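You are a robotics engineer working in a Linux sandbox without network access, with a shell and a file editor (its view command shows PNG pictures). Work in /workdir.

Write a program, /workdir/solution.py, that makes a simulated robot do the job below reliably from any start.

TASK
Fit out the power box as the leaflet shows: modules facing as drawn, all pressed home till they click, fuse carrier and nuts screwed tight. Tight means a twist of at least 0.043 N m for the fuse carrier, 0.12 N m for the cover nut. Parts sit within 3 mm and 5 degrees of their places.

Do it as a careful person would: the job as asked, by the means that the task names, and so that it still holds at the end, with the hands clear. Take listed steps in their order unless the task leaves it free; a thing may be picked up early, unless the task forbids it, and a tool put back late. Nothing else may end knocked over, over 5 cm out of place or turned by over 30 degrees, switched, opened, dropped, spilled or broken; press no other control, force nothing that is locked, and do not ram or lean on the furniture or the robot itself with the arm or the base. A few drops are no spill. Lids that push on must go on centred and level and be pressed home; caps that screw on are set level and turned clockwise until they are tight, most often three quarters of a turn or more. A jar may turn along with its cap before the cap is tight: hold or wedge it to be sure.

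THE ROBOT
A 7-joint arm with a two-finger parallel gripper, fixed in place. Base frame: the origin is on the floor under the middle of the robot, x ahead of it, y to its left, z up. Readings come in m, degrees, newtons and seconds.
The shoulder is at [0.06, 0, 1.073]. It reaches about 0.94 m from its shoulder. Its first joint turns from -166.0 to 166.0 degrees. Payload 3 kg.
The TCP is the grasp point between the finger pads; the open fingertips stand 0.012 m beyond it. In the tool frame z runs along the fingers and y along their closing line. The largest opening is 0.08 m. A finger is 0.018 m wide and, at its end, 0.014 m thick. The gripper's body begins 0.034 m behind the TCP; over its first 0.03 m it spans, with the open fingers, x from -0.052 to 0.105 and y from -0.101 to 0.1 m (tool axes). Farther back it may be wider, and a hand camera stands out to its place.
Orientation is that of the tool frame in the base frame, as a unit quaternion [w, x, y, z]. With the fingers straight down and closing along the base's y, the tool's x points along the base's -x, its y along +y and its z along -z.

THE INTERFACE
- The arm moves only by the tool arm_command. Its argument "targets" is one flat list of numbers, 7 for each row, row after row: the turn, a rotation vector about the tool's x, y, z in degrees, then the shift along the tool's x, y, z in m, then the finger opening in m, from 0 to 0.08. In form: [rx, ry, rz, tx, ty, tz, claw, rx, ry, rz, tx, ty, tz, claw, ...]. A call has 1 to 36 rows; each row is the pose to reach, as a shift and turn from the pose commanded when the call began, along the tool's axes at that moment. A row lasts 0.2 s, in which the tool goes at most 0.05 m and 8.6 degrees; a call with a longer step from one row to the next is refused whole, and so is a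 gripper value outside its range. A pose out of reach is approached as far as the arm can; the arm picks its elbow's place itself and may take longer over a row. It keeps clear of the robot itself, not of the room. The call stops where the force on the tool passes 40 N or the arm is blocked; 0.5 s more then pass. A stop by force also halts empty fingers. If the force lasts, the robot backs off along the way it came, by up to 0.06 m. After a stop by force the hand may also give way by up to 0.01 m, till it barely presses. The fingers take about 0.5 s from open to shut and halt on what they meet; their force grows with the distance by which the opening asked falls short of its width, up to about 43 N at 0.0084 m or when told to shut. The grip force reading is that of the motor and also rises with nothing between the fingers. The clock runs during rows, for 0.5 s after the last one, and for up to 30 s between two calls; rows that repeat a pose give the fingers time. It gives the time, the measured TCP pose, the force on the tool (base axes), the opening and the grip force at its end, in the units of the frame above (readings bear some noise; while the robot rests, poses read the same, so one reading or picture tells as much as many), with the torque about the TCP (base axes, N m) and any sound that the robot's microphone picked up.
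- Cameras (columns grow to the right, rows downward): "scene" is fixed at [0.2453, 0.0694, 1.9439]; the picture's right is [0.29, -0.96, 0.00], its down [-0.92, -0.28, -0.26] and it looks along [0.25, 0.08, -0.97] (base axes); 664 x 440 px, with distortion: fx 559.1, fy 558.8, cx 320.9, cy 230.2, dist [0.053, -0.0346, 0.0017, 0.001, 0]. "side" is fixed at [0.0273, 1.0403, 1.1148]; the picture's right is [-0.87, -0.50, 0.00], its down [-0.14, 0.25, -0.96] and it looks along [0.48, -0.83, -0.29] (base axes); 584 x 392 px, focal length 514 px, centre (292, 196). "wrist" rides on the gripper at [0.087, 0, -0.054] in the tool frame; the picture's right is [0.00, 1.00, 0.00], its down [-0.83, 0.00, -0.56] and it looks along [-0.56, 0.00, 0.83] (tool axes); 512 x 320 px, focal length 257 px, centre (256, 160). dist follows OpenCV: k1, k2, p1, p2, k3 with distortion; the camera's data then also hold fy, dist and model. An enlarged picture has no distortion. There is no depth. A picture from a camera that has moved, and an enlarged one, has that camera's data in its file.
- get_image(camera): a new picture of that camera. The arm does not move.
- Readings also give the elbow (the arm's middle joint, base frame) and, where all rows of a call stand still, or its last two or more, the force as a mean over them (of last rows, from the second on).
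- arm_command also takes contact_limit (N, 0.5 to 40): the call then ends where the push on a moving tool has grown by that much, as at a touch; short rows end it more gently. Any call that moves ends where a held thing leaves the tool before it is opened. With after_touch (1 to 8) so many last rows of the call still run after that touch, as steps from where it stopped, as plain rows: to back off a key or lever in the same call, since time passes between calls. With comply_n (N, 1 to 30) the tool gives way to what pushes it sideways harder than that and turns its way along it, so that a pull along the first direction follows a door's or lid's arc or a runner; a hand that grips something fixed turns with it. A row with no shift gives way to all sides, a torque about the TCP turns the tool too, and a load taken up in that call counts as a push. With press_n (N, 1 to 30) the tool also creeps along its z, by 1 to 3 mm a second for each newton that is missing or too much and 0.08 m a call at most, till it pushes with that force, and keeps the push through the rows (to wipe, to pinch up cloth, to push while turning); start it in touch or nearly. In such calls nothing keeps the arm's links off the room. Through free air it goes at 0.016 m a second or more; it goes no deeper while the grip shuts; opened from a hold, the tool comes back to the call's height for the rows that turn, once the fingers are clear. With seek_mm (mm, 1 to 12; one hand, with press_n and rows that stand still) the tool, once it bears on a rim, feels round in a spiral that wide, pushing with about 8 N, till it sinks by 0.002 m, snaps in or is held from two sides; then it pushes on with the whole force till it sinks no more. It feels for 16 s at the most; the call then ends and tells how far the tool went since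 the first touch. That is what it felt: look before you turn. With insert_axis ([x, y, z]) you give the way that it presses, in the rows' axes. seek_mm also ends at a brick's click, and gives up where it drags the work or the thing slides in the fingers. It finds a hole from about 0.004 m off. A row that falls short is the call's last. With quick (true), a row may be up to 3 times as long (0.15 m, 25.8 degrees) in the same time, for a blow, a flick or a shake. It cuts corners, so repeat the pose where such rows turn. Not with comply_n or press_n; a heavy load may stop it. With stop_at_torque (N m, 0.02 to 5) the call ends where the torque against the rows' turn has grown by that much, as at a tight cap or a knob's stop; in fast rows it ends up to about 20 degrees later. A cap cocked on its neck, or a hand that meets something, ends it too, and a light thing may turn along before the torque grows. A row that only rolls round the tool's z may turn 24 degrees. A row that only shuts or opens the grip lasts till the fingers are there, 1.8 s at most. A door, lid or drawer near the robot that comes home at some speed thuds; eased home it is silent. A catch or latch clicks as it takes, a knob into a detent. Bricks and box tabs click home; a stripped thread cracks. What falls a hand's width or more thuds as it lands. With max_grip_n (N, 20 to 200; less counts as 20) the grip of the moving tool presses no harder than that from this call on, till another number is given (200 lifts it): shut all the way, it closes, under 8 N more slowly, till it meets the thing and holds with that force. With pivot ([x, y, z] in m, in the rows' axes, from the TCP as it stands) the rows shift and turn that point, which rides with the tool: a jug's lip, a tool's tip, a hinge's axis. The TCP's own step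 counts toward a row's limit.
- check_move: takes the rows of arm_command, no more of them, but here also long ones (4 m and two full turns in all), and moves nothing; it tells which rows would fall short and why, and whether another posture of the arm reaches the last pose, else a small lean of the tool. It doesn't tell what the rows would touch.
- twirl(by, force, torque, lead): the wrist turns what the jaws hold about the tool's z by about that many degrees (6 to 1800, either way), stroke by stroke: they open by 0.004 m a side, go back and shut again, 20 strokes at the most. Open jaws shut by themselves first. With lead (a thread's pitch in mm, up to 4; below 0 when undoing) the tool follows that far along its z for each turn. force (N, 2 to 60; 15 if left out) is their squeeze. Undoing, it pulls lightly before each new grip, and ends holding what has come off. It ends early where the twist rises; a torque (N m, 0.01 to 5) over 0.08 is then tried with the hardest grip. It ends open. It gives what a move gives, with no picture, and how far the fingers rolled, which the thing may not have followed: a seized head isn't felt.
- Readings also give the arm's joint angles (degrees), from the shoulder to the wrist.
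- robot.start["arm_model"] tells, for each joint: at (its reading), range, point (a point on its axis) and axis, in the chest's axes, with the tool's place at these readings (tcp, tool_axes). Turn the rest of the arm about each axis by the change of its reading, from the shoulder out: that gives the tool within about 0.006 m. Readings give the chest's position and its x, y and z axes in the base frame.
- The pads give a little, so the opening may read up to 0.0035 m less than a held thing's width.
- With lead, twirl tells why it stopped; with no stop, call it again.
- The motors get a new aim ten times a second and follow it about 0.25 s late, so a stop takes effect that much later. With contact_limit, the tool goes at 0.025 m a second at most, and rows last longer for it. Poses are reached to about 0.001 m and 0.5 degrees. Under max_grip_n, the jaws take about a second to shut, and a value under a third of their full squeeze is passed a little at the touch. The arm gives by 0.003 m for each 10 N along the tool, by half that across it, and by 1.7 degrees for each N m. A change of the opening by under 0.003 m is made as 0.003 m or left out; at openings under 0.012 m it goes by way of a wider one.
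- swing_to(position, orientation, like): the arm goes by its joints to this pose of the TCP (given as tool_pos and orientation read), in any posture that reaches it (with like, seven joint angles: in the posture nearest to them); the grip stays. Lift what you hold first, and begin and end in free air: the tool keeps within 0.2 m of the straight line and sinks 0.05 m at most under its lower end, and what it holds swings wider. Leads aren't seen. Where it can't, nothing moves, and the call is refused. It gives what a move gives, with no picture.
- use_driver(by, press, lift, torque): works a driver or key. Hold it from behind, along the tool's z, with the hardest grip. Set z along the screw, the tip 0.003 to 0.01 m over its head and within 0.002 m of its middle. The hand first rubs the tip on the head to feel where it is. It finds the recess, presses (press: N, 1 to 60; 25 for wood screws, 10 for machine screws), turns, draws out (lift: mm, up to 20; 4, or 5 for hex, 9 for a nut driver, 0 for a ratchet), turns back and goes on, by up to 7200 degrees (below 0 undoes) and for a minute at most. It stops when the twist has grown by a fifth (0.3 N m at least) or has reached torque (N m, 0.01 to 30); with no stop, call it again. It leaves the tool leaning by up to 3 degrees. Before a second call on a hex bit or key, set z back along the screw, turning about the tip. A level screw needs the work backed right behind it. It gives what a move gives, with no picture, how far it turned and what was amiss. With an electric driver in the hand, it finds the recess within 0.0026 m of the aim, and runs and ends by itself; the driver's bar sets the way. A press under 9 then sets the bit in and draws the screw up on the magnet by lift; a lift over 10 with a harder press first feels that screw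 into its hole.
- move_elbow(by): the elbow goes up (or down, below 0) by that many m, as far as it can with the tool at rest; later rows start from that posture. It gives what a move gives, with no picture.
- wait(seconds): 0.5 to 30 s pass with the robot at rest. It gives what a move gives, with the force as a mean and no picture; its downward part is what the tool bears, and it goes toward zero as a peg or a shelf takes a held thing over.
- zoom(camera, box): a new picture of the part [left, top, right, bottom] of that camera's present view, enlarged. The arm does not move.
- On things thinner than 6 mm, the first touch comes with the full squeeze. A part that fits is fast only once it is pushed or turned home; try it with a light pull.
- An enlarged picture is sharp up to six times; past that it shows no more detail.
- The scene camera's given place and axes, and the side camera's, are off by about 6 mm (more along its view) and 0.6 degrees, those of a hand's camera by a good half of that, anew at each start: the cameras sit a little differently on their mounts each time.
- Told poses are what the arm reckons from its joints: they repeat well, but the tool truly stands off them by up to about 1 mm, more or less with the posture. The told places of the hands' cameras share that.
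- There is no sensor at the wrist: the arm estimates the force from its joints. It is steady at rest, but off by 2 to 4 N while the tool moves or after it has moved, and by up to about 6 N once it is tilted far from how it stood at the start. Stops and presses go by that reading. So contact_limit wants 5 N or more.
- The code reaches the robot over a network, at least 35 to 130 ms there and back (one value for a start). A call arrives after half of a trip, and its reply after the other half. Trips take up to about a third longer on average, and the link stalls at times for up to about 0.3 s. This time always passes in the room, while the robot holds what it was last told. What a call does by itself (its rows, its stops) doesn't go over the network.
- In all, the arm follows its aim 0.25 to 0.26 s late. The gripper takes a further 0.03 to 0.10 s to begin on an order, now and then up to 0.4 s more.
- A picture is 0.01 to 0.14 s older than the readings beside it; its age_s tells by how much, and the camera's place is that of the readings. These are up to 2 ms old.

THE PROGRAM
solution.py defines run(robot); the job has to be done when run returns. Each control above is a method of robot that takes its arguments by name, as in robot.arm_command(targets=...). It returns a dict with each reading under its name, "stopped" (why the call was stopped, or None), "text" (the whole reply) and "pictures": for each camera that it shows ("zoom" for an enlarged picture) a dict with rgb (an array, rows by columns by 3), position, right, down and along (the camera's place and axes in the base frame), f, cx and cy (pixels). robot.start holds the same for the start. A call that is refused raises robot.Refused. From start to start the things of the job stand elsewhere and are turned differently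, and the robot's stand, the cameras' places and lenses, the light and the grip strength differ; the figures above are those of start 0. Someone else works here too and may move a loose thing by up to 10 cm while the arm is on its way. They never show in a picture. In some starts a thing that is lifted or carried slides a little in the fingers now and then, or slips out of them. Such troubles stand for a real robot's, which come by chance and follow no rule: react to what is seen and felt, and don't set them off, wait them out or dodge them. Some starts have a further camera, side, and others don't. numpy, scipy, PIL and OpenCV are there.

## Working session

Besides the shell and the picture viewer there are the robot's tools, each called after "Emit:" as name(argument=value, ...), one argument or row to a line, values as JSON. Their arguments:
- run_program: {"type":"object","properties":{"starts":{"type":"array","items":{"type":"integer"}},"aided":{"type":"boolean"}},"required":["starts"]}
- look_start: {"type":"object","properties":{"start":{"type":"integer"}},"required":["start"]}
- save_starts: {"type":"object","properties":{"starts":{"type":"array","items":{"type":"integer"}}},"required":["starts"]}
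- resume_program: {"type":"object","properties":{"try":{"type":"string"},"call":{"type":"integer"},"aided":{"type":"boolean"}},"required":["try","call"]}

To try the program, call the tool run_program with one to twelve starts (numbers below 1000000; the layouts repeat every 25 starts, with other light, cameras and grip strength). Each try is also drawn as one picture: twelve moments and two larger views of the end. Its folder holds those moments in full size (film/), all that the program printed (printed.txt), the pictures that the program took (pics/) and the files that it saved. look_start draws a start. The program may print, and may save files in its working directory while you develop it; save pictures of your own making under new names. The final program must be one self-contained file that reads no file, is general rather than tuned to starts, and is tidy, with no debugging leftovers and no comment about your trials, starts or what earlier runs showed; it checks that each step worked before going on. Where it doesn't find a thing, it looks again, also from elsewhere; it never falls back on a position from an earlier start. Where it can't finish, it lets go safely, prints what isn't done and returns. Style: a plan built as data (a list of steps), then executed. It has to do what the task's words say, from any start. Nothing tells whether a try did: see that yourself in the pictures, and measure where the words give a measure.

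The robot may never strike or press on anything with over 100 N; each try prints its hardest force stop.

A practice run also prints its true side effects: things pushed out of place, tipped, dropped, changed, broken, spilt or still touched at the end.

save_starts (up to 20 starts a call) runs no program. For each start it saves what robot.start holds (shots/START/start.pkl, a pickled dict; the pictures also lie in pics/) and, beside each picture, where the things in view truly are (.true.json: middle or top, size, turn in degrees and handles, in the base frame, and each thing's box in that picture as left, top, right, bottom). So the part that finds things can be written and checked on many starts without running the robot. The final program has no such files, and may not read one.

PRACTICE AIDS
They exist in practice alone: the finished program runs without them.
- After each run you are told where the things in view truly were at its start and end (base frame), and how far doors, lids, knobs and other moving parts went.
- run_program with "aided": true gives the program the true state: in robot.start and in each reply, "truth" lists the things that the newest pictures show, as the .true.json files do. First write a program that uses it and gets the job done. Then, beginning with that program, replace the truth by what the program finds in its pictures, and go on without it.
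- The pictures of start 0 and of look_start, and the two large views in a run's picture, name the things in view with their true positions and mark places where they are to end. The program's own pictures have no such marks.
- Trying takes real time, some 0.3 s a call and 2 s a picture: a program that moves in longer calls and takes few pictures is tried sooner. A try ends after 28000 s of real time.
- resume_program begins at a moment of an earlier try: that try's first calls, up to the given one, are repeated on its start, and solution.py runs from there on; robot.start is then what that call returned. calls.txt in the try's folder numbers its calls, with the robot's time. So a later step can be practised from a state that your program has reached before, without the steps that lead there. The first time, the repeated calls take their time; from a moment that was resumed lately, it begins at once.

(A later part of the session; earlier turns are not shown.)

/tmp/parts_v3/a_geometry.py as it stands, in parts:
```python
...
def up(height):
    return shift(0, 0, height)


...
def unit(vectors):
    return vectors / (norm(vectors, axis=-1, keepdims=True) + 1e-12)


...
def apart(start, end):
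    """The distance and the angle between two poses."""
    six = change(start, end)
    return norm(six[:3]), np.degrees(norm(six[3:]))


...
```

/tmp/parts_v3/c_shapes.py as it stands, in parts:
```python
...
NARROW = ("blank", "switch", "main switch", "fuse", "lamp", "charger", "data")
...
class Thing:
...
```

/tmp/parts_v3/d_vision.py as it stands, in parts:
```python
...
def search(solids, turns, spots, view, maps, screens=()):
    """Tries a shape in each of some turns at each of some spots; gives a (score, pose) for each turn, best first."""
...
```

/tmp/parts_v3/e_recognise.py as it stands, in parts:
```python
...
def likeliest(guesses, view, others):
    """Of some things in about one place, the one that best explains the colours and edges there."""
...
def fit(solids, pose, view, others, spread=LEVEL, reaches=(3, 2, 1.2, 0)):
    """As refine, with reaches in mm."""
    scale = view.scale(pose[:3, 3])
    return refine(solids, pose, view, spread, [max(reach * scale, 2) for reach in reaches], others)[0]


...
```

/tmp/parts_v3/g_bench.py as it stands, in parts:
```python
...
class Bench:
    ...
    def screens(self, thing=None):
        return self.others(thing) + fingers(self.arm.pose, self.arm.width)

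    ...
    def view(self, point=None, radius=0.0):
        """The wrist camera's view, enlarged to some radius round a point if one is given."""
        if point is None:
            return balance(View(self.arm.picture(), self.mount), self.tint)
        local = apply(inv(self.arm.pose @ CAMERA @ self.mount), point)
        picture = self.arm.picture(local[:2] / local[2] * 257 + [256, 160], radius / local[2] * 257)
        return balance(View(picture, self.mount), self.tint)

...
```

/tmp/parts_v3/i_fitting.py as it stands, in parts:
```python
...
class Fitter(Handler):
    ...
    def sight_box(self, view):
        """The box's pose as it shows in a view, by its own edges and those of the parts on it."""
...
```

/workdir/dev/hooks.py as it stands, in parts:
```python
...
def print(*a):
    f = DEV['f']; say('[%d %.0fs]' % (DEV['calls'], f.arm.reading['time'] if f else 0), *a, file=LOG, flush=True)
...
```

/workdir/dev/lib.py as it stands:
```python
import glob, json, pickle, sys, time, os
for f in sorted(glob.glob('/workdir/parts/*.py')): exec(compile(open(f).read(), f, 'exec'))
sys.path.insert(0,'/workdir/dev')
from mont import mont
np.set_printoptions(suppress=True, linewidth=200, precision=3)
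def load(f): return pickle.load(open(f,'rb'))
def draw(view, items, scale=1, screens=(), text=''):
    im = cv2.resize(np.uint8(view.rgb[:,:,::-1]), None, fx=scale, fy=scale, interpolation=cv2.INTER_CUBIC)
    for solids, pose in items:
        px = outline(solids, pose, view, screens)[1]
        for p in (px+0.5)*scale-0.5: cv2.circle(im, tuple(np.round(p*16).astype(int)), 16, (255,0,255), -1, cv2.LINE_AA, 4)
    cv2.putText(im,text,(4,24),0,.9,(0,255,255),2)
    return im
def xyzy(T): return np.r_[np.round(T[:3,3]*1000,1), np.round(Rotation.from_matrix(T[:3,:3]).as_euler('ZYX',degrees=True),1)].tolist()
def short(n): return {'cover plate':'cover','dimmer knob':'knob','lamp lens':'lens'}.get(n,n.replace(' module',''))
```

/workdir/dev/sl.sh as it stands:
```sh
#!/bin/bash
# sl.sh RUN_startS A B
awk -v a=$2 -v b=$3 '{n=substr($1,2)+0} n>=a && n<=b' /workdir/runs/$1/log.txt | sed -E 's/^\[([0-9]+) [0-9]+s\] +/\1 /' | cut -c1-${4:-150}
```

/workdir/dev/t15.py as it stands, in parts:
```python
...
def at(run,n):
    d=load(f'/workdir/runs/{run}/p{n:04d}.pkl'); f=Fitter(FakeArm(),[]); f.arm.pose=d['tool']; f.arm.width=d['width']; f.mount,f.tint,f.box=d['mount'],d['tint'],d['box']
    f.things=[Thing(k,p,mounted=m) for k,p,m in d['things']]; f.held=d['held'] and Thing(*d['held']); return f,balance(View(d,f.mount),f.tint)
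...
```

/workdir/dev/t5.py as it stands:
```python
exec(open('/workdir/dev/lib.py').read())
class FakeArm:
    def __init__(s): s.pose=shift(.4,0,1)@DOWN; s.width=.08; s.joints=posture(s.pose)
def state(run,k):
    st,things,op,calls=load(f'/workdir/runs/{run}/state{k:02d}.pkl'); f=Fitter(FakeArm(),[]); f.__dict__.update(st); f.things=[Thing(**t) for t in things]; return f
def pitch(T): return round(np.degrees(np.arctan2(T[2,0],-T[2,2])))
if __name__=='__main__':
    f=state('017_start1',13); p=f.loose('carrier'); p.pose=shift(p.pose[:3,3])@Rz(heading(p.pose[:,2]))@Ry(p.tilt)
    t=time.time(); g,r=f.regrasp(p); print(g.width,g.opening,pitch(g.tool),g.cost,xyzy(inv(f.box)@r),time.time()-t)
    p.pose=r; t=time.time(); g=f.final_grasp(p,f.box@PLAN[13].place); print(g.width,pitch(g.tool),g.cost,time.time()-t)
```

Emit:
run_program(
  starts=[128,129,130,131,132,133,134,135,136,137,138,139],
)

```text
start 128: the program ran to its end; ended at 1510 s after 717 calls; force stops 0; side effects: none; picture: runs/050_start128/film.png
truly, at the start (base frame, m): cover plate middle [0.633, -0.323, 0.753], turned 114.0 degrees; socket module middle [0.684, 0.221, 0.756], turned -7.0 degrees; switch module middle [0.4, 0.449, 0.75], turned 145.0 degrees; socket module middle [0.666, 0.293, 0.756], turned -147.0 degrees; switch module middle [0.735, 0.119, 0.75], turned -8.0 degrees; dimmer module middle [0.465, 0.541, 0.76], turned -122.0 degrees; fuse module middle [0.84, 0.395, 0.751], turned 153.0 degrees; blank module middle [0.511, 0.213, 0.75], turned -154.0 degrees; main switch module middle [0.532, 0.304, 0.75], turned 60.0 degrees; lamp module middle [0.461, 0.115, 0.751], turned 34.0 degrees; charger module middle [0.685, 0.373, 0.75], turned 30.0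 degrees; charger module middle [0.441, 0.291, 0.75], turned -172.0 degrees; data module middle [0.438, 0.36, 0.75], turned -157.0 degrees; data module middle [0.585, 0.223, 0.75], turned 108.0 degrees; dimmer knob middle [0.426, -0.083, 0.776], turned -175.0 degrees; lamp lens middle [0.43, -0.128, 0.774], turned -175.0 degrees
truly, at the end (base frame, m): cover plate middle [0.593, 0.05, 0.798], turned 90.0 degrees; socket module middle [0.632, 0.119, 0.781], turned -90.0 degrees; switch module middle [0.633, 0.085, 0.783], turned -90.0 degrees; socket module middle [0.632, 0.05, 0.781], turned -90.0 degrees; switch module middle [0.633, 0.016, 0.783], turned -90.0 degrees; dimmer module middle [0.632, -0.019, 0.786], turned -90.0 degrees; fuse module middle [0.554, 0.13, 0.781], turned 90.0 degrees; blank module middle [0.555, 0.107, 0.781], turned 90.0 degrees; main switch module middle [0.555, 0.085, 0.783], turned -90.0 degrees; lamp module middle [0.555, 0.062, 0.784], turned -90.0 degrees; charger module middle [0.555, 0.015, 0.781], turned 91.0 degrees; charger module middle [0.555, 0.038, 0.781], turned 90.0 degrees; data module middle [0.555, -0.008, 0.781], turned -90.0 degrees; data module middle [0.555, -0.031, 0.781], turned -90.0 degrees; dimmer knob middle [0.632, -0.019, 0.805], turned -129.0 degrees; lamp lens middle [0.555, 0.062, 0.804], turned 141.0 degrees
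The power box is fitted out.

start 129: the program ran to its end; ended at 1589 s after 749 calls; force stops 0; side effects: none; picture: runs/050_start129/film.png
truly, at the start (base frame, m): cover plate middle [0.57, 0.171, 0.753], turned 131.0 degrees; socket module middle [0.187, 0.783, 0.756], turned -34.0 degrees; switch module middle [-0.055, 0.618, 0.75], turned -7.0 degrees; socket module middle [0.281, 0.639, 0.756], turned -109.0 degrees; switch module middle [0.164, 0.699, 0.75], turned 101.0 degrees; dimmer module middle [0.076, 0.763, 0.76], turned 89.0 degrees; fuse module middle [0.201, 0.568, 0.751], turned -32.0 degrees; blank module middle [0.028, 0.56, 0.75], turned -14.0 degrees; main switch module middle [0.104, 0.582, 0.75], turned 163.0 degrees; lamp module middle [0.248, 0.278, 0.751], turned 53.0 degrees; charger module middle [0.187, 0.47, 0.75], turned 23.0 degrees; charger module middle [0.186, 0.357, 0.75], turned -116.0 degrees; data module middle [0.117, 0.424, 0.75], turned 49.0 degrees; data module middle [-0.022, 0.501, 0.75], turned 19.0 degrees; dimmer knob middle [0.358, 0.171, 0.776], turned -135.0 degrees; lamp lens middle [0.39, 0.139, 0.774], turned -135.0 degrees
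truly, at the end (base frame, m): cover plate middle [0.349, 0.419, 0.798], turned 135.0 degrees; socket module middle [0.376, 0.447, 0.781], turned -45.0 degrees; switch module middle [0.352, 0.472, 0.783], turned -45.0 degrees; socket module middle [0.327, 0.496, 0.781], turned -45.0 degrees; switch module middle [0.401, 0.423, 0.783], turned -45.0 degrees; dimmer module middle [0.425, 0.398, 0.786], turned -45.0 degrees; fuse module middle [0.264, 0.449, 0.781], turned 135.0 degrees; blank module middle [0.281, 0.433, 0.781], turned 135.0 degrees; main switch module middle [0.297, 0.417, 0.783], turned -45.0 degrees; lamp module middle [0.313, 0.4, 0.784], turned 135.0 degrees; charger module middle [0.346, 0.368, 0.781], turned 135.0 degrees; charger module middle [0.33, 0.384, 0.781], turned -45.0 degrees; data module middle [0.362, 0.352, 0.781], turned -45.0 degrees; data module middle [0.378, 0.335, 0.781], turned -45.0 degrees; dimmer knob middle [0.425, 0.398, 0.805], turned -119.0 degrees; lamp lens middle [0.313, 0.4, 0.804], turned -14.0 degrees
dimmer, try 1: the hand was stopped: the held thing left the tool; the commanded pose is now the measured one
blank, try 1: the hand was stopped: the held thing left the tool; the commanded pose is now the measured one
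The power box is fitted out.

start 130: the program ran to its end; ended at 1755 s after 825 calls; force stops 0; side effects: none; picture: runs/050_start130/film.png
truly, at the start (base frame, m): cover plate middle [0.359, -0.73, 0.753], turned 133.0 degrees; socket module middle [0.363, -0.298, 0.756], turned -74.0 degrees; switch module middle [0.7, -0.19, 0.75], turned -108.0 degrees; socket module middle [0.515, -0.16, 0.756], turned 51.0 degrees; switch module middle [0.618, -0.466, 0.75], turned 175.0 degrees; dimmer module middle [0.928, -0.128, 0.76], turned -53.0 degrees; fuse module middle [0.718, -0.385, 0.751], turned -45.0 degrees; blank module middle [0.46, -0.245, 0.75], turned 176.0 degrees; main switch module middle [0.698, 0.034, 0.75], turned -49.0 degrees; lamp module middle [0.609, -0.162, 0.751], turned -163.0 degrees; charger module middle [0.618, -0.043, 0.75], turned 60.0 degrees; charger module middle [0.766, -0.266, 0.75], turned -147.0 degrees; data module middle [0.682, -0.097, 0.75], turned -137.0 degrees; data module middle [0.821, -0.112, 0.75], turned 126.0 degrees; dimmer knob middle [0.258, -0.411, 0.776], turned 140.0 degrees; lamp lens middle [0.229, -0.445, 0.774], turned 140.0 degrees
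truly, at the end (base frame, m): cover plate middle [0.525, -0.385, 0.798], turned -135.0 degrees; socket module middle [0.602, -0.363, 0.781], turned -135.0 degrees; switch module middle [0.578, -0.388, 0.783], turned -135.0 degrees; socket module middle [0.553, -0.412, 0.781], turned -135.0 degrees; switch module middle [0.529, -0.436, 0.783], turned -135.0 degrees; dimmer module middle [0.504, -0.46, 0.786], turned -135.0 degrees; fuse module middle [0.555, -0.299, 0.781], turned 45.0 degrees; blank module middle [0.539, -0.316, 0.781], turned -135.0 degrees; main switch module middle [0.523, -0.332, 0.783], turned -135.0 degrees; lamp module middle [0.506, -0.349, 0.784], turned 45.0 degrees; charger module middle [0.49, -0.365, 0.781], turned 45.0 degrees; charger module middle [0.474, -0.381, 0.781], turned 45.0 degrees; data module middle [0.458, -0.397, 0.781], turned -135.0 degrees; data module middle [0.441, -0.414, 0.781], turned -135.0 degrees; dimmer knob middle [0.504, -0.46, 0.805], turned 156.0 degrees; lamp lens middle [0.506, -0.349, 0.804], turned 110.0 degrees
The power box is fitted out.

start 131: the program ran to its end; ended at 1451 s after 685 calls; force stops 0; side effects: none; picture: runs/050_start131/film.png
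truly, at the start (base frame, m): cover plate middle [0.671, 0.255, 0.753], turned -80.0 degrees; socket module middle [0.077, 0.554, 0.756], turned -47.0 degrees; switch module middle [0.162, 0.507, 0.75], turned -122.0 degrees; socket module middle [0.261, 0.791, 0.756], turned -43.0 degrees; switch module middle [0.159, 0.686, 0.75], turned 53.0 degrees; dimmer module middle [0.321, 0.583, 0.76], turned -84.0 degrees; fuse module middle [0.096, 0.434, 0.751], turned 2.0 degrees; blank module middle [0.265, 0.631, 0.75], turned -70.0 degrees; main switch module middle [0.334, 0.269, 0.75], turned -38.0 degrees; lamp module middle [0.227, 0.461, 0.751], turned 148.0 degrees; charger module middle [-0.041, 0.619, 0.75], turned -35.0 degrees; charger module middle [0.245, 0.553, 0.75], turned 92.0 degrees; data module middle [0.126, 0.606, 0.75], turned 17.0 degrees; data module middle [0.084, 0.771, 0.75], turned -24.0 degrees; dimmer knob middle [0.471, 0.178, 0.776], turned -141.0 degrees; lamp lens middle [0.499, 0.143, 0.774], turned -141.0 degrees
truly, at the end (base frame, m): cover plate middle [0.419, 0.42, 0.798], turned -45.0 degrees; socket module middle [0.398, 0.496, 0.781], turned -45.0 degrees; switch module middle [0.423, 0.472, 0.783], turned -45.0 degrees; socket module middle [0.447, 0.447, 0.781], turned -45.0 degrees; switch module middle [0.472, 0.423, 0.783], turned -45.0 degrees; dimmer module middle [0.496, 0.398, 0.786], turned -45.0 degrees; fuse module middle [0.335, 0.449, 0.781], turned -45.0 degrees; blank module middle [0.351, 0.433, 0.781], turned 135.0 degrees; main switch module middle [0.368, 0.416, 0.783], turned -46.0 degrees; lamp module middle [0.384, 0.4, 0.784], turned 135.0 degrees; charger module middle [0.417, 0.368, 0.781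], turned -45.0 degrees; charger module middle [0.4, 0.384, 0.781], turned 135.0 degrees; data module middle [0.433, 0.351, 0.781], turned -45.0 degrees; data module middle [0.449, 0.335, 0.781], turned -45.0 degrees; dimmer knob middle [0.496, 0.398, 0.805], turned -142.0 degrees; lamp lens middle [0.384, 0.4, 0.804], turned -97.0 degrees
The power box is fitted out.

start 132: the program ran to its end; ended at 1523 s after 700 calls; force stops 0; side effects: none; picture: runs/050_start132/film.png
truly, at the start (base frame, m): cover plate middle [0.156, -0.63, 0.753], turned 34.0 degrees; socket module middle [0.406, -0.086, 0.756], turned 55.0 degrees; switch module middle [0.544, -0.435, 0.75], turned 49.0 degrees; socket module middle [0.526, -0.114, 0.756], turned -38.0 degrees; switch module middle [0.351, -0.152, 0.75], turned 67.0 degrees; dimmer module middle [0.748, -0.009, 0.76], turned 138.0 degrees; fuse module middle [0.673, -0.112, 0.751], turned 47.0 degrees; blank module middle [0.253, -0.352, 0.75], turned -167.0 degrees; main switch module middle [0.617, -0.036, 0.75], turned -130.0 degrees; lamp module middle [0.563, 0.01, 0.751], turned -91.0 degrees; charger module middle [0.574, -0.167, 0.75], turned -41.0 degrees; charger module middle [0.465, -0.003, 0.75], turned 119.0 degrees; data module middle [0.651, 0.033, 0.75], turned 5.0 degrees; data module middle [0.632, -0.208, 0.75], turned 125.0 degrees; dimmer knob middle [0.105, -0.443, 0.776], turned 119.0 degrees; lamp lens middle [0.066, -0.465, 0.774], turned 119.0 degrees
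truly, at the end (base frame, m): cover plate middle [0.384, -0.385, 0.798], turned 45.0 degrees; socket module middle [0.46, -0.363, 0.781], turned -135.0 degrees; switch module middle [0.388, -0.436, 0.783], turned -135.0 degrees; socket module middle [0.412, -0.412, 0.781], turned -135.0 degrees; switch module middle [0.436, -0.388, 0.783], turned -135.0 degrees; dimmer module middle [0.363, -0.46, 0.786], turned -135.0 degrees; fuse module middle [0.413, -0.299, 0.781], turned 45.0 degrees; blank module middle [0.397, -0.316, 0.781], turned 45.0 degrees; main switch module middle [0.381, -0.332, 0.783], turned -135.0 degrees; lamp module middle [0.365, -0.349, 0.784], turned 45.0 degrees; charger module middle [0.332, -0.381, 0.781], turned 45.0 degrees; charger module middle [0.349, -0.365, 0.781], turned -135.0 degrees; data module middle [0.316, -0.397, 0.781], turned -135.0 degrees; data module middle [0.3, -0.414, 0.781], turned -135.0 degrees; dimmer knob middle [0.363, -0.46, 0.805], turned 115.0 degrees; lamp lens middle [0.365, -0.349, 0.804], turned -91.0 degrees
The power box is fitted out.

start 133: the program ran to its end; ended at 1527 s after 725 calls; force stops 0; side effects: none; picture: runs/050_start133/film.png
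truly, at the start (base frame, m): cover plate middle [0.708, 0.259, 0.753], turned 110.0 degrees; socket module middle [0.224, 0.479, 0.756], turned 9.0 degrees; switch module middle [0.528, 0.559, 0.75], turned 23.0 degrees; socket module middle [0.129, 0.752, 0.756], turned 64.0 degrees; switch module middle [0.328, 0.364, 0.75], turned -166.0 degrees; dimmer module middle [0.028, 0.612, 0.76], turned -126.0 degrees; fuse module middle [0.088, 0.658, 0.751], turned -125.0 degrees; blank module middle [0.239, 0.76, 0.75], turned 158.0 degrees; main switch module middle [0.231, 0.669, 0.75], turned -59.0 degrees; lamp module middle [0.163, 0.432, 0.751], turned -80.0 degrees; charger module middle [0.004, 0.737, 0.75], turned 134.0 degrees; charger module middle [0.42, 0.694, 0.75], turned 7.0 degrees; data module middle [0.35, 0.736, 0.75], turned 144.0 degrees; data module middle [0.166, 0.559, 0.75], turned 33.0 degrees; dimmer knob middle [0.452, 0.234, 0.776], turned -142.0 degrees; lamp lens middle [0.479, 0.199, 0.774], turned -142.0 degrees
truly, at the end (base frame, m): cover plate middle [0.384, 0.526, 0.798], turned 135.0 degrees; socket module middle [0.363, 0.602, 0.781], turned -45.0 degrees; switch module middle [0.436, 0.529, 0.783], turned -45.0 degrees; socket module middle [0.412, 0.553, 0.781], turned -45.0 degrees; switch module middle [0.388, 0.578, 0.783], turned -45.0 degrees; dimmer module middle [0.46, 0.504, 0.786], turned -45.0 degrees; fuse module middle [0.299, 0.555, 0.781], turned 135.0 degrees; blank module middle [0.316, 0.539, 0.781], turned -45.0 degrees; main switch module middle [0.332, 0.523, 0.784], turned -45.0 degrees; lamp module middle [0.349, 0.506, 0.784], turned -45.0 degrees; charger module middle [0.365, 0.49, 0.781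], turned 135.0 degrees; charger module middle [0.381, 0.474, 0.781], turned 135.0 degrees; data module middle [0.414, 0.441, 0.781], turned -45.0 degrees; data module middle [0.397, 0.458, 0.781], turned -45.0 degrees; dimmer knob middle [0.46, 0.504, 0.805], turned -157.0 degrees; lamp lens middle [0.349, 0.506, 0.804], turned -126.0 degrees
The power box is fitted out.

start 134: the program ran to its end; ended at 1498 s after 707 calls; force stops 0; side effects: none; picture: runs/050_start134/film.png
truly, at the start (base frame, m): cover plate middle [0.706, 0.244, 0.753], turned -39.0 degrees; socket module middle [0.211, 0.785, 0.756], turned -64.0 degrees; switch module middle [0.317, 0.439, 0.75], turned 115.0 degrees; socket module middle [0.085, 0.512, 0.756], turned -107.0 degrees; switch module middle [0.314, 0.301, 0.75], turned 41.0 degrees; dimmer module middle [0.26, 0.844, 0.76], turned -164.0 degrees; fuse module middle [0.3, 0.507, 0.751], turned -74.0 degrees; blank module middle [0.307, 0.603, 0.75], turned 157.0 degrees; main switch module middle [0.422, 0.654, 0.75], turned -14.0 degrees; lamp module middle [0.2, 0.513, 0.751], turned 161.0 degrees; charger module middle [0.16, 0.674, 0.75], turned -64.0 degrees; charger module middle [0.012, 0.726, 0.75], turned 148.0 degrees; data module middle [0.301, 0.704, 0.75], turned 36.0 degrees; data module middle [0.606, 0.51, 0.75], turned 72.0 degrees; dimmer knob middle [0.553, 0.193, 0.776], turned -135.0 degrees; lamp lens middle [0.584, 0.161, 0.774], turned -135.0 degrees
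truly, at the end (base frame, m): cover plate middle [0.455, 0.455, 0.798], turned -45.0 degrees; socket module middle [0.482, 0.482, 0.781], turned -45.0 degrees; switch module middle [0.507, 0.458, 0.783], turned -45.0 degrees; socket module middle [0.433, 0.531, 0.781], turned -45.0 degrees; switch module middle [0.458, 0.507, 0.783], turned -45.0 degrees; dimmer module middle [0.531, 0.433, 0.786], turned -45.0 degrees; fuse module middle [0.37, 0.484, 0.781], turned 135.0 degrees; blank module middle [0.387, 0.468, 0.781], turned 135.0 degrees; main switch module middle [0.403, 0.452, 0.783], turned -45.0 degrees; lamp module middle [0.419, 0.436, 0.784], turned -45.0 degrees; charger module middle [0.436, 0.419, 0.781], turned 135.0 degrees; charger module middle [0.452, 0.403, 0.781], turned 135.0 degrees; data module middle [0.468, 0.387, 0.781], turned -45.0 degrees; data module middle [0.484, 0.371, 0.781], turned -45.0 degrees; dimmer knob middle [0.531, 0.433, 0.805], turned -151.0 degrees; lamp lens middle [0.419, 0.436, 0.804], turned 179.0 degrees
The power box is fitted out.

start 135: the program ran to its end; ended at 3084 s after 2045 calls; force stops 1, the hardest at 40 N; side effects: none; picture: runs/050_start135/film.png
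truly, at the start (base frame, m): cover plate middle [0.679, 0.137, 0.753], turned -49.0 degrees; socket module middle [0.275, 0.564, 0.756], turned 35.0 degrees; switch module middle [0.077, 0.747, 0.75], turned -109.0 degrees; socket module middle [0.286, 0.829, 0.756], turned -39.0 degrees; switch module middle [0.161, 0.415, 0.75], turned -116.0 degrees; dimmer module middle [0.241, 0.639, 0.76], turned 89.0 degrees; fuse module middle [0.124, 0.518, 0.751], turned -57.0 degrees; blank module middle [0.069, 0.479, 0.75], turned 79.0 degrees; main switch module middle [0.283, 0.292, 0.75], turned -36.0 degrees; lamp module middle [0.164, 0.314, 0.751], turned 156.0 degrees; charger module middle [0.045, 0.619, 0.75], turned -37.0 degrees; charger module middle [-0.006, 0.675, 0.75], turned 21.0 degrees; data module middle [0.467, 0.468, 0.75], turned -20.0 degrees; data module middle [0.231, 0.374, 0.75], turned -99.0 degrees; dimmer knob middle [0.326, 0.216, 0.776], turned -133.0 degrees; lamp lens middle [0.359, 0.185, 0.774], turned -133.0 degrees
truly, at the end (base frame, m): cover plate middle [0.679, 0.137, 0.753], turned -49.0 degrees; socket module middle [0.363, 0.46, 0.781], turned -45.0 degrees; switch module middle [0.436, 0.388, 0.783], turned -45.0 degrees; socket module middle [0.411, 0.412, 0.781], turned -45.0 degrees; switch module middle [0.387, 0.437, 0.783], turned -45.0 degrees; dimmer module middle [0.227, 0.584, 0.76], turned 1.0 degrees; fuse module middle [0.299, 0.413, 0.781], turned 135.0 degrees; blank module middle [0.316, 0.397, 0.781], turned 136.0 degrees; main switch module middle [0.332, 0.381, 0.783], turned -45.0 degrees; lamp module middle [0.348, 0.365, 0.784], turned 135.0 degrees; charger module middle [0.365, 0.349, 0.781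], turned 135.0 degrees; charger module middle [0.381, 0.332, 0.781], turned -45.0 degrees; data module middle [0.397, 0.316, 0.781], turned -45.0 degrees; data module middle [0.414, 0.3, 0.781], turned -45.0 degrees; dimmer knob middle [0.227, 0.584, 0.78], turned -40.0 degrees; lamp lens middle [0.348, 0.365, 0.804], turned -88.0 degrees
socket, try 1: the jaws missed the socket
dimmer, try 1: the hand was stopped: stopped in row 5: the held thing left the tool; the commanded pose is now the measured one
main switch, try 1: the hand was stopped: stopped in row 4: the held thing left the tool; the commanded pose is now the measured one
data, try 1: the hand was stopped: stopped in row 5: the held thing left the tool; the commanded pose is now the measured one
knob, try 1: the knob doesn't sit in its place
knob, try 2: the knob doesn't sit in its place
knob, try 3: the hand was stopped: stopped in row 3: the force on the tool passed its limit at 40 N (the readings are from after the stop); the commanded pose is now the measured one
knob, try 4: the hand met something on its way down to the knob
knob, try 5: the hand met something on its way down to the knob
knob, try 6: the hand met something on its way down to the knob
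knob, try 7: the hand met something on its way down to the knob
knob, try 8: the hand met something on its way down to the knob
knob, try 9: the hand met something on its way down to the knob
knob, try 10: the knob is not to be found
Not done: knob, cover, nut, nut

start 136: the program ran to its end; ended at 1827 s after 904 calls; force stops 0; side effects: none; picture: runs/050_start136/film.png
truly, at the start (base frame, m): cover plate middle [0.568, -0.292, 0.753], turned 83.0 degrees; socket module middle [0.322, 0.2, 0.756], turned 34.0 degrees; switch module middle [0.619, 0.197, 0.75], turned -56.0 degrees; socket module middle [0.498, 0.313, 0.756], turned 108.0 degrees; switch module middle [0.435, 0.42, 0.75], turned -152.0 degrees; dimmer module middle [0.507, 0.539, 0.76], turned -145.0 degrees; fuse module middle [0.325, 0.071, 0.751], turned 86.0 degrees; blank module middle [0.545, 0.227, 0.75], turned 46.0 degrees; main switch module middle [0.369, 0.489, 0.75], turned -72.0 degrees; lamp module middle [0.619, -0.032, 0.751], turned 134.0 degrees; charger module middle [0.396, 0.284, 0.75], turned -16.0 degrees; charger module middle [0.441, 0.202, 0.75], turned 145.0 degrees; data module middle [0.604, 0.115, 0.75], turned 119.0 degrees; data module middle [0.307, -0.053, 0.75], turned 104.0 degrees; dimmer knob middle [0.336, -0.235, 0.776], turned -172.0 degrees; lamp lens middle [0.343, -0.28, 0.774], turned -172.0 degrees
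truly, at the end (base frame, m): cover plate middle [0.494, 0.0, 0.798], turned 90.0 degrees; socket module middle [0.532, 0.069, 0.781], turned -90.0 degrees; switch module middle [0.533, -0.034, 0.783], turned -90.0 degrees; socket module middle [0.532, 0.0, 0.781], turned -90.0 degrees; switch module middle [0.533, 0.034, 0.783], turned -90.0 degrees; dimmer module middle [0.532, -0.069, 0.786], turned -90.0 degrees; fuse module middle [0.454, 0.08, 0.781], turned -91.0 degrees; blank module middle [0.454, 0.057, 0.781], turned 90.0 degrees; main switch module middle [0.455, 0.034, 0.783], turned -90.0 degrees; lamp module middle [0.455, 0.011, 0.784], turned 90.0 degrees; charger module middle [0.455, -0.035, 0.781], turned 90.0 degrees; charger module middle [0.455, -0.012, 0.781], turned 90.0 degrees; data module middle [0.455, -0.081, 0.781], turned -90.0 degrees; data module middle [0.455, -0.058, 0.781], turned -90.0 degrees; dimmer knob middle [0.532, -0.069, 0.805], turned -156.0 degrees; lamp lens middle [0.455, 0.011, 0.804], turned -52.0 degrees
blank, try 1: the hand met something on its way down to the blank
main switch, try 1: the hand was stopped: the held thing left the tool; the commanded pose is now the measured one
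cover, try 1: the cover can't reach its place as it is held
The power box is fitted out.

start 137: the program ran to its end; ended at 1623 s after 801 calls; force stops 0; side effects: none; picture: runs/050_start137/film.png
truly, at the start (base frame, m): cover plate middle [0.687, -0.392, 0.753], turned 176.0 degrees; socket module middle [0.466, 0.372, 0.756], turned 90.0 degrees; switch module middle [0.386, -0.038, 0.75], turned -18.0 degrees; socket module middle [0.465, 0.158, 0.756], turned 17.0 degrees; switch module middle [0.387, 0.41, 0.75], turned 26.0 degrees; dimmer module middle [0.543, 0.26, 0.76], turned -8.0 degrees; fuse module middle [0.396, 0.262, 0.751], turned -119.0 degrees; blank module middle [0.626, 0.202, 0.75], turned 137.0 degrees; main switch module middle [0.641, 0.422, 0.75], turned -97.0 degrees; lamp module middle [0.745, 0.228, 0.751], turned -134.0 degrees; charger module middle [0.504, 0.499, 0.75], turned 13.0 degrees; charger module middle [0.698, 0.295, 0.75], turned -100.0 degrees; data module middle [0.571, 0.4, 0.75], turned -105.0 degrees; data module middle [0.442, 0.067, 0.75], turned -1.0 degrees; dimmer knob middle [0.443, -0.21, 0.776], turned 180.0 degrees; lamp lens middle [0.443, -0.255, 0.774], turned -180.0 degrees
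truly, at the end (base frame, m): cover plate middle [0.594, 0.0, 0.798], turned -90.0 degrees; socket module middle [0.632, 0.0, 0.781], turned -90.0 degrees; switch module middle [0.633, 0.035, 0.783], turned -90.0 degrees; socket module middle [0.632, 0.069, 0.781], turned -90.0 degrees; switch module middle [0.633, -0.035, 0.783], turned -90.0 degrees; dimmer module middle [0.632, -0.069, 0.786], turned -90.0 degrees; fuse module middle [0.554, 0.08, 0.781], turned 90.0 degrees; blank module middle [0.555, 0.057, 0.781], turned 90.0 degrees; main switch module middle [0.555, 0.035, 0.783], turned -90.0 degrees; lamp module middle [0.555, 0.011, 0.784], turned 90.0 degrees; charger module middle [0.555, -0.012, 0.781], turned 90.0 degrees; charger module middle [0.555, -0.035, 0.781], turned -90.0 degrees; data module middle [0.555, -0.08, 0.781], turned -90.0 degrees; data module middle [0.555, -0.057, 0.781], turned -90.0 degrees; dimmer knob middle [0.632, -0.069, 0.805], turned -180.0 degrees; lamp lens middle [0.555, 0.011, 0.804], turned -90.0 degrees
socket, try 1: the hand was stopped: stopped in row 5: the held thing left the tool; the commanded pose is now the measured one
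charger, try 1: the hand was stopped: the held thing left the tool; the commanded pose is now the measured one
charger, try 2: the hand was stopped: the held thing left the tool; the commanded pose is now the measured one
The power box is fitted out.

start 138: the program ran to its end; ended at 1463 s after 713 calls; force stops 0; side effects: none; picture: runs/050_start138/film.png
truly, at the start (base frame, m): cover plate middle [0.768, 0.27, 0.753], turned -58.0 degrees; socket module middle [0.387, 0.292, 0.756], turned -149.0 degrees; switch module middle [0.454, 0.608, 0.75], turned -66.0 degrees; socket module middle [0.3, 0.552, 0.756], turned -17.0 degrees; switch module middle [0.21, 0.533, 0.75], turned -124.0 degrees; dimmer module middle [0.301, 0.832, 0.76], turned -31.0 degrees; fuse module middle [0.147, 0.594, 0.751], turned 108.0 degrees; blank module middle [0.375, 0.659, 0.75], turned -36.0 degrees; main switch module middle [0.065, 0.769, 0.75], turned -54.0 degrees; lamp module middle [0.281, 0.766, 0.751], turned 47.0 degrees; charger module middle [0.244, 0.465, 0.75], turned -178.0 degrees; charger module middle [0.033, 0.59, 0.75], turned -159.0 degrees; data module middle [0.173, 0.77, 0.75], turned -126.0 degrees; data module middle [0.115, 0.491, 0.75], turned 165.0 degrees; dimmer knob middle [0.5, 0.178, 0.776], turned -144.0 degrees; lamp lens middle [0.526, 0.142, 0.774], turned -144.0 degrees
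truly, at the end (base frame, m): cover plate middle [0.455, 0.455, 0.798], turned -45.0 degrees; socket module middle [0.433, 0.531, 0.781], turned -45.0 degrees; switch module middle [0.507, 0.458, 0.783], turned -45.0 degrees; socket module middle [0.482, 0.482, 0.781], turned -45.0 degrees; switch module middle [0.458, 0.507, 0.783], turned -45.0 degrees; dimmer module middle [0.531, 0.433, 0.786], turned -45.0 degrees; fuse module middle [0.37, 0.484, 0.781], turned 135.0 degrees; blank module middle [0.387, 0.468, 0.781], turned -45.0 degrees; main switch module middle [0.403, 0.452, 0.783], turned -45.0 degrees; lamp module middle [0.419, 0.436, 0.784], turned 135.0 degrees; charger module middle [0.436, 0.419, 0.781], turned 135.0 degrees; charger module middle [0.452, 0.403, 0.781], turned 135.0 degrees; data module middle [0.484, 0.371, 0.781], turned -45.0 degrees; data module middle [0.468, 0.387, 0.781], turned -45.0 degrees; dimmer knob middle [0.531, 0.433, 0.805], turned -129.0 degrees; lamp lens middle [0.419, 0.436, 0.804], turned -100.0 degrees
knob, try 1: the knob doesn't sit in its place
The power box is fitted out.

start 139: the program ran to its end; ended at 1566 s after 735 calls; force stops 0; side effects: none; picture: runs/050_start139/film.png
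truly, at the start (base frame, m): cover plate middle [0.647, -0.201, 0.753], turned -163.0 degrees; socket module middle [0.422, 0.108, 0.756], turned -154.0 degrees; switch module middle [0.501, 0.366, 0.75], turned 92.0 degrees; socket module middle [0.61, 0.354, 0.756], turned -130.0 degrees; switch module middle [0.445, 0.194, 0.75], turned 136.0 degrees; dimmer module middle [0.656, 0.552, 0.76], turned 20.0 degrees; fuse module middle [0.687, 0.631, 0.751], turned 36.0 degrees; blank module middle [0.52, 0.435, 0.75], turned 131.0 degrees; main switch module middle [0.415, 0.54, 0.75], turned 65.0 degrees; lamp module middle [0.479, 0.608, 0.751], turned -160.0 degrees; charger module middle [0.439, 0.432, 0.75], turned 14.0 degrees; charger module middle [0.394, 0.263, 0.75], turned -165.0 degrees; data module middle [0.689, 0.322, 0.75], turned -110.0 degrees; data module middle [0.738, 0.427, 0.75], turned -79.0 degrees; dimmer knob middle [0.433, -0.067, 0.776], turned -180.0 degrees; lamp lens middle [0.433, -0.112, 0.774], turned -180.0 degrees
truly, at the end (base frame, m): cover plate middle [0.594, 0.15, 0.798], turned -90.0 degrees; socket module middle [0.632, 0.219, 0.781], turned -90.0 degrees; switch module middle [0.633, 0.115, 0.783], turned -90.0 degrees; socket module middle [0.632, 0.15, 0.781], turned -90.0 degrees; switch module middle [0.633, 0.184, 0.783], turned -90.0 degrees; dimmer module middle [0.632, 0.081, 0.786], turned -90.0 degrees; fuse module middle [0.554, 0.23, 0.781], turned 90.0 degrees; blank module middle [0.555, 0.207, 0.781], turned 90.0 degrees; main switch module middle [0.555, 0.185, 0.783], turned -90.0 degrees; lamp module middle [0.555, 0.161, 0.784], turned 90.0 degrees; charger module middle [0.555, 0.115, 0.781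], turned 90.0 degrees; charger module middle [0.555, 0.138, 0.781], turned 90.0 degrees; data module middle [0.555, 0.092, 0.781], turned -90.0 degrees; data module middle [0.555, 0.069, 0.781], turned -90.0 degrees; dimmer knob middle [0.632, 0.081, 0.805], turned -179.0 degrees; lamp lens middle [0.555, 0.161, 0.804], turned 135.0 degrees
The power box is fitted out.
```

```bash
cd /workdir; cat dev/t25.py; ls runs/050_start135 runs/050_start135/pics | head -12; dev/sl.sh 048_start119 575 625 150; grep -h "CONFIRM.* knob" runs/04[238]_*/log.txt | cut -c1-150
```

```text
exec(open('/workdir/dev/lib.py').read())
def pic(run,name):
    d=json.load(open(f'/workdir/runs/{run}/pics/{name}.json')); d['rgb']=cv2.imread(f'/workdir/runs/{run}/pics/{name}.png')[:,:,::-1]; return d
def names(run): return sorted((os.path.basename(f)[:-5] for f in glob.glob(f'/workdir/runs/{run}/pics/*.json') if not os.path.basename(f).startswith('000')),key=lambda s:int(s.split('_')[0]))
if __name__=='__main__':
  ims=[]
  for run,az in (('044_start110',45),('044_start112',45)):
    N=names(run); mount=np.eye(4); v=View(pic(run,N[0]),mount)
    ahead=shift(*SHOULDER[:2],0)@Rz(az)
    box,l=find_box(v,ahead@shift(.55,0,.785)@Rz(-90),0.4,np.arange(-90,91,3)); print(run,xyzy(box),l); ims.append(draw(v,[(BOX_TOP,box)])); S=[]
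    for n in N[1:7]:
        if 'wrist' in n:
            v=View(pic(run,n),mount); ims.append(draw(v,[(BOX_TOP,box)]));continue
        v=View(pic(run,n),mount); seen,l=find_box(v,box,0.025,np.arange(-4,5)); s2,q=refine(BOX_TOP,seen,v,[.01]*3+[.05]*3,(5,4,3,2,2)); ims.append(draw(v,[(BOX_TOP,s2)]))
        print(n,round(l,2),round(q,2),xyzy(s2))
        if q>.5: S.append((v.told,inv(v.pose)@s2)); mount,box,e=calibrate(S,box); print('   ',e,xyzy(mount))
  mont(ims,'v/a.png',4,400)
runs/050_start135:
calls.txt
film
film.png
pics
printed.txt
solution.py

runs/050_start135/pics:
000_scene.json
000_scene.png
000_side.json
576 saw knob 739 [168.3, -125.5, -16.9, 89.6, 0.0, 0.1] 
578 touch short by -0.4 [-0.6  1.   1. ]
580 picked knob width 21.6 of 23.4 pitch -0 cost 1.3
582 in hand [0.1, 0.9, 14.7, -120.0, -1.6, 179.7] moved [ 0.3 -0.4 -0. ] [ 0.1 -1.3  0. ] gain 43
584 in hand [-0.1, -0.4, 14.8, -120.0, -1.2, 179.6] moved [-1.1  0.5 -0. ] [0.  0.3 0. ] gain 43
585 box seen [-0.5, 0.4, -0.3, -0.1, 0.1, 0.1]
587 in hand [0.1, -0.2, 14.7, -120.0, -1.3, 179.8] moved [0.3 0.1 0. ] [-0.1 -0.1  0. ] gain 44
588 box seen [-0.5, 0.3, -0.0, -0.1, 0.1, 0.1]
589 touch short by 2.6 [-1.9 -0.3  2. ]
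590 press 15  [ 0.1  0.2 -0.3] [-7.1  2.4 16.3]
591 press 22  [ 0.   0.  -0.1] [-7.1  2.9 22.9]
592 > arm_command  | snap
592 press 30  [-0.4  0.1 -1. ] [-13.    2.9  31. ]
595 ease [-13.    2.9  31. ] [-3.7  1.8  6.3] 0.0
598 box seen [-0.8, 0.7, -0.7, 0.0, 0.1, -0.0]
598 UNCONFIRMED knob 595 (np.True_, np.False_) [-0.  -1.   2.5] [-0.   0.1  0.1]
598 knob, try 1: the knob doesn't sit in its place
598 WITHDRAW None 0.0296 [68.5, 38.6, 114.4, -0.0, -1.3, 179.6]
600 box seen [-0.9, 0.5, -0.7, 0.0, 0.1, -0.0]
600 CONFIRM knob 597 (np.True_, np.True_) [-0.  -0.8  2.3] [-0.   0.1  0.1]
600 STEP 15 knob real 1598
601 box seen [-0.9, 0.5, -0.7, 0.0, 0.1, -0.0]
601 CONFIRM knob 618 (np.True_, np.True_) [ 0.  -0.7  2.2] [ 0.  -0.   0.1]
601 STEP 16 cover real 1599
603 saw cover 17227 [305.2, 127.5, -45.4, 89.4, 0.0, 0.0] 
605 touch short by 0.1 [-0.8 -0.8  0.5]
607 picked cover width 11.6 of 12.0 pitch 0 cost 0.2
610 in hand [-15.3, -0.8, 25.7, -179.9, 0.2, -178.9] moved [-0.5  0.9  0. ] [-0.8  0.1  0.1] gain 334
612 in hand [-15.1, -0.1, 25.4, 180.0, 0.4, -178.9] moved [ 0.2 -0.7 -0.3] [ 0.1  0.1 -0.1] gain 390
613 box seen [-0.4, 0.1, -0.3, 0.1, 0.1, -0.1]
614 touch short by 1.2 [-0.8 -0.9  2.7]
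614 ease [-0.8 -0.9  2.7] [-0.8 -0.9  2.7] 0.0
617 box seen [-0.4, 0.4, -0.9, 0.1, 0.1, 0.1]
617 CONFIRM cover 34722 (np.True_, np.True_) [ 0.4 -0.5 -0.9] [-0.1  0.1  0.1]
617 STEP 17 nut real 1651
619 hollowness nut 0
619 saw nut 1243 [302.2, -140.4, -17.0, 90.2, 0.0, 0.1] 
621 saw nut 1113 [302.6, -140.6, -17.0, 90.2, 0.0, 0.1] 
623 touch short by 0.2 [ 1.1  2.3 -0.6]
625 picked nut width 16.6 of 17.5 pitch -0 cost 0.8
[652 1138s]   CONFIRM knob 514 (np.True_, np.True_) [-0.2 -0.9  2.6] [-0.  -0.3 -0.1]
[646 1065s]   CONFIRM knob 683 (np.True_, np.True_) [ 0.7 -1.1  2.4] [-0.1 -0.3 -0.1]
[621 1123s]   CONFIRM knob 747 (np.True_, np.True_) [-0.2 -0.9  2.5] [-0.1  0.1  0. ]
[673 1157s]   CONFIRM knob 696 (np.True_, np.True_) [ 0.6 -0.5  2.5] [-0.3 -0.1 -0.1]
[674 1138s]   CONFIRM knob 697 (np.True_, np.True_) [ 0.6 -0.   2. ] [-0.  -0.2 -0. ]
[672 1162s]   CONFIRM knob 574 (np.True_, np.True_) [0.9 0.3 2. ] [0.2 0.1 0. ]
[647 1154s]   CONFIRM knob 514 (np.True_, np.True_) [-0.2 -0.7  1.9] [ 0.2  0.1 -0. ]
[606 1034s]   CONFIRM knob 543 (np.True_, np.True_) [-0.2 -1.1  2.2] [-0.1  0.1 -0.1]
[621 1059s]   CONFIRM knob 740 (np.True_, np.True_) [ 0.4 -0.7  2. ] [-0.3  0.1 -0. ]
[666 1187s]   CONFIRM knob 638 (np.True_, np.True_) [ 0.4 -0.7  2.6] [ 0.1 -0.  -0. ]
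[690 1131s]   CONFIRM knob 710 (np.True_, np.True_) [-0.4 -1.2  2.3] [-0.1 -0.1  0. ]
[680 1144s]   CONFIRM knob 553 (np.True_, np.True_) [ 0.1 -0.8  2.3] [ 0.3 -0.2 -0.1]
[625 1035s]   CONFIRM knob 695 (np.True_, np.True_) [ 0.2 -0.4  1.5] [ 0.1 -0.2 -0.1]
[642 1068s]   CONFIRM knob 635 (np.True_, np.True_) [-0.7 -0.7  2.4] [ 0.1  0.1 -0. ]
[689 1089s]   CONFIRM knob 575 (np.True_, np.True_) [ 0.1 -0.8  2.5] [-0.1 -0.1 -0. ]
[653 1080s]   CONFIRM knob 575 (np.True_, np.True_) [-0.  -0.6  1.9] [-0.1 -0.2 -0.1]
[707 1163s]   CONFIRM knob 863 (np.True_, np.True_) [ 0.6 -0.3  2.3] [-0.1 -0.1 -0. ]
[602 985s]   CONFIRM knob 570 (np.True_, np.True_) [-0.4 -0.9  2.2] [ 0.1 -0.1  0. ]
[580 1062s]   CONFIRM knob 615 (np.True_, np.True_) [-0.1 -0.3  2. ] [-0.1  0.1  0. ]
[578 991s]   CONFIRM knob 580 (np.True_, np.True_) [ 0.8 -0.1  2.4] [ 0.1  0.1 -0. ]
[700 1155s]   CONFIRM knob 535 (np.True_, np.True_) [ 0.2 -0.4  2. ] [ 0.1 -0.1 -0.1]
[580 974s]   CONFIRM knob 744 (np.True_, np.True_) [-1.3 -0.1  1.5] [0.  0.3 0. ]
[649 1121s]   CONFIRM knob 639 (np.True_, np.True_) [ 0.3 -0.8  2. ] [-0.1  0.2 -0.1]
[701 1168s]   CONFIRM knob 775 (np.True_, np.True_) [ 0.1 -0.8  2.1] [-0.3  0.1 -0.1]
[864 1399s]   CONFIRM knob 490 (np.True_, np.True_) [ 1.  -0.7  2.2] [0.2 0.1 0. ]
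[687 1182s]   CONFIRM knob 683 (np.True_, np.True_) [ 0.5 -1.   2.2] [-0.1  0.1 -0. ]
[598 1090s]   UNCONFIRMED knob 595 (np.True_, np.False_) [-0.  -1.   2.5] [-0.   0.1  0.1]
[600 1091s]   CONFIRM knob 597 (np.True_, np.True_) [-0.  -0.8  2.3] [-0.   0.1  0.1]
[601 1091s]   CONFIRM knob 618 (np.True_, np.True_) [ 0.  -0.7  2.2] [ 0.  -0.   0.1]
[594 989s]   CONFIRM knob 602 (np.True_, np.True_) [ 0.6 -0.6  2.3] [-0.2 -0.2 -0.1]
[668 1123s]   CONFIRM knob 644 (np.True_, np.True_) [ 1.2 -0.2  2.4] [-0.1 -0.2 -0.1]
[672 1098s]   CONFIRM knob 594 (np.True_, np.True_) [-1.  -0.9  2.3] [-0.   0.1 -0. ]
[685 1172s]   CONFIRM knob 664 (np.True_, np.True_) [-0.4 -0.6  2.7] [ 0.1  0.3 -0. ]
[758 1310s]   CONFIRM knob 632 (np.True_, np.True_) [ 0.4 -0.4  1.7] [-0.1 -0.  -0.1]
[629 1040s]   CONFIRM knob 654 (np.True_, np.True_) [ 0.2 -0.5  2.2] [-0.2 -0.  -0.1]
[770 1332s]   CONFIRM knob 626 (np.True_, np.True_) [-0.5 -0.2  2.3] [ 0.2  0.2 -0.1]
[632 1032s]   CONFIRM knob 646 (np.True_, np.True_) [-0.2 -0.9  2.6] [ 0.1 -0.1 -0. ]
```

View /workdir/runs/050_start135/film.png

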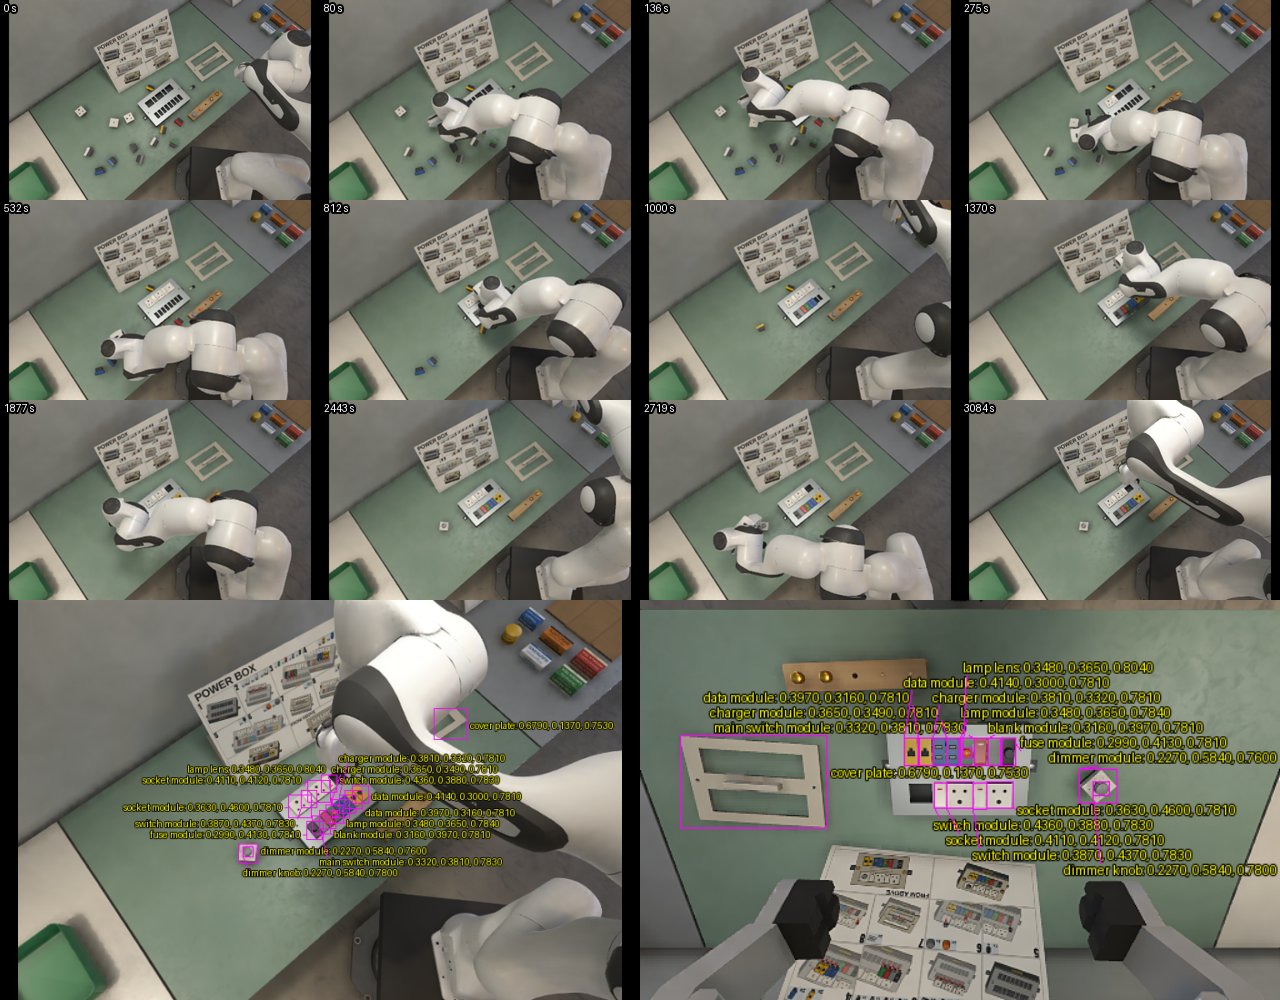

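```bash
cd /workdir && cat > dev/t34.py <<'E'
exec(open('/workdir/dev/t15.py').read().split("if __name__=='__main__':\n  out")[0])
import collections
out=collections.defaultdict(list)
for d in sorted(glob.glob('/workdir/runs/04[238]_*')):
    run=os.path.basename(d)
    for l in open(d+'/log.txt'):
        m=re.search(r'^\[(\d+) .*CONFIRM(?:ED)? ',l)
        if not m: continue
        n=int(m.group(1)); f,view=at(run,n); part=[t for t in f.things if t.mounted][-1]
        if part.kind in NARROW and n%4: continue
        others=f.screens(part); pose=f.sight_box(view)@inv(f.box)@part.pose
        g=[Thing(part.kind, fit(part.solids, up(h) @ pose, view, others,(.002, .002, .002, .03, .03, .03), (2, 1.2, 0))) for h in (0, 0.004, 0.008)]
        seen=likeliest(g,view,others); gap=max(x.likelihood for x in g[1:])-g[0].likelihood
        if seen.likelihood<g[0].likelihood+120: seen=g[0]
        off=(seen.pose-pose)[:3,3]*1000; ray=unit(part.middle-view.eye); al=off@ray
        out[part.kind].append([norm(off),-al,norm(off-al*ray),apart(pose,seen.pose)[1],seen.likelihood,gap])
for k,v in out.items():
    v=np.array(v); print('%-12s %3d dist %s along %s across %s angle %.1f lik %d gap %d'%(k,len(v),np.percentile(v[:,0],[50,100]).round(1),np.percentile(v[:,1],[0,50,100]).round(1),np.percentile(v[:,2],[50,100]).round(1),v[:,3].max(),v[:,4].min(),v[:,5].max()))
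E
time OMP_NUM_THREADS=1 timeout 570 python dev/t34.py
```

```text
socket        72 dist [0.3 1. ] along [-0.6  0.1  1. ] across [0.1 0.3] angle 0.7 lik 3469 gap 75
switch        17 dist [0.5 1.4] along [-0.3  0.2  0.6] across [0.5 1.4] angle 1.2 lik 1191 gap 17
dimmer        35 dist [0.4 0.7] along [-0.7 -0.3  0.4] across [0.1 0.2] angle 0.5 lik 2931 gap 12
blank         10 dist [0.6 0.7] along [-0.4 -0.2 -0. ] across [0.5 0.6] angle 0.2 lik 1209 gap -279
lamp          10 dist [0.5 0.9] along [-0.9 -0.3  0. ] across [0.3 0.4] angle 0.7 lik 5287 gap -306
charger       23 dist [0.3 0.6] along [-0.6 -0.1  0.3] across [0.2 0.3] angle 0.4 lik 4806 gap -691
data          17 dist [0.4 0.7] along [-0.7 -0.4 -0. ] across [0.2 0.3] angle 0.6 lik 5586 gap 43
carrier       35 dist [0.3 0.8] along [-0.2  0.1  0.5] across [0.2 0.8] angle 0.3 lik 72 gap 34
lens          35 dist [0.4 1.1] along [0.1 0.3 0.5] across [0.1 1. ] angle 0.5 lik 872 gap 24
knob          37 dist [1.4 3.7] along [0.9 1.4 3.7] across [0.3 0.5] angle 0.5 lik 442 gap 123
cover         35 dist [0.3 1.1] along [-0.4  0.1  0.4] across [0.2 1. ] angle 0.2 lik 26143 gap 333
nut           70 dist [0.5 3.5] along [-1.   0.1  3.5] across [0.3 0.8] angle 1.1 lik 1476 gap 231
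fuse           7 dist [0.4 0.6] along [-0.4 -0.1  0.4] across [0.2 0.5] angle 0.4 lik 863 gap 7
main switch    9 dist [0.8 1.1] along [-1.  -0.5 -0.2] across [0.5 0.6] angle 0.4 lik 6377 gap 25
real	3m22.669s
user	3m7.794s
sys	0m11.990s
```

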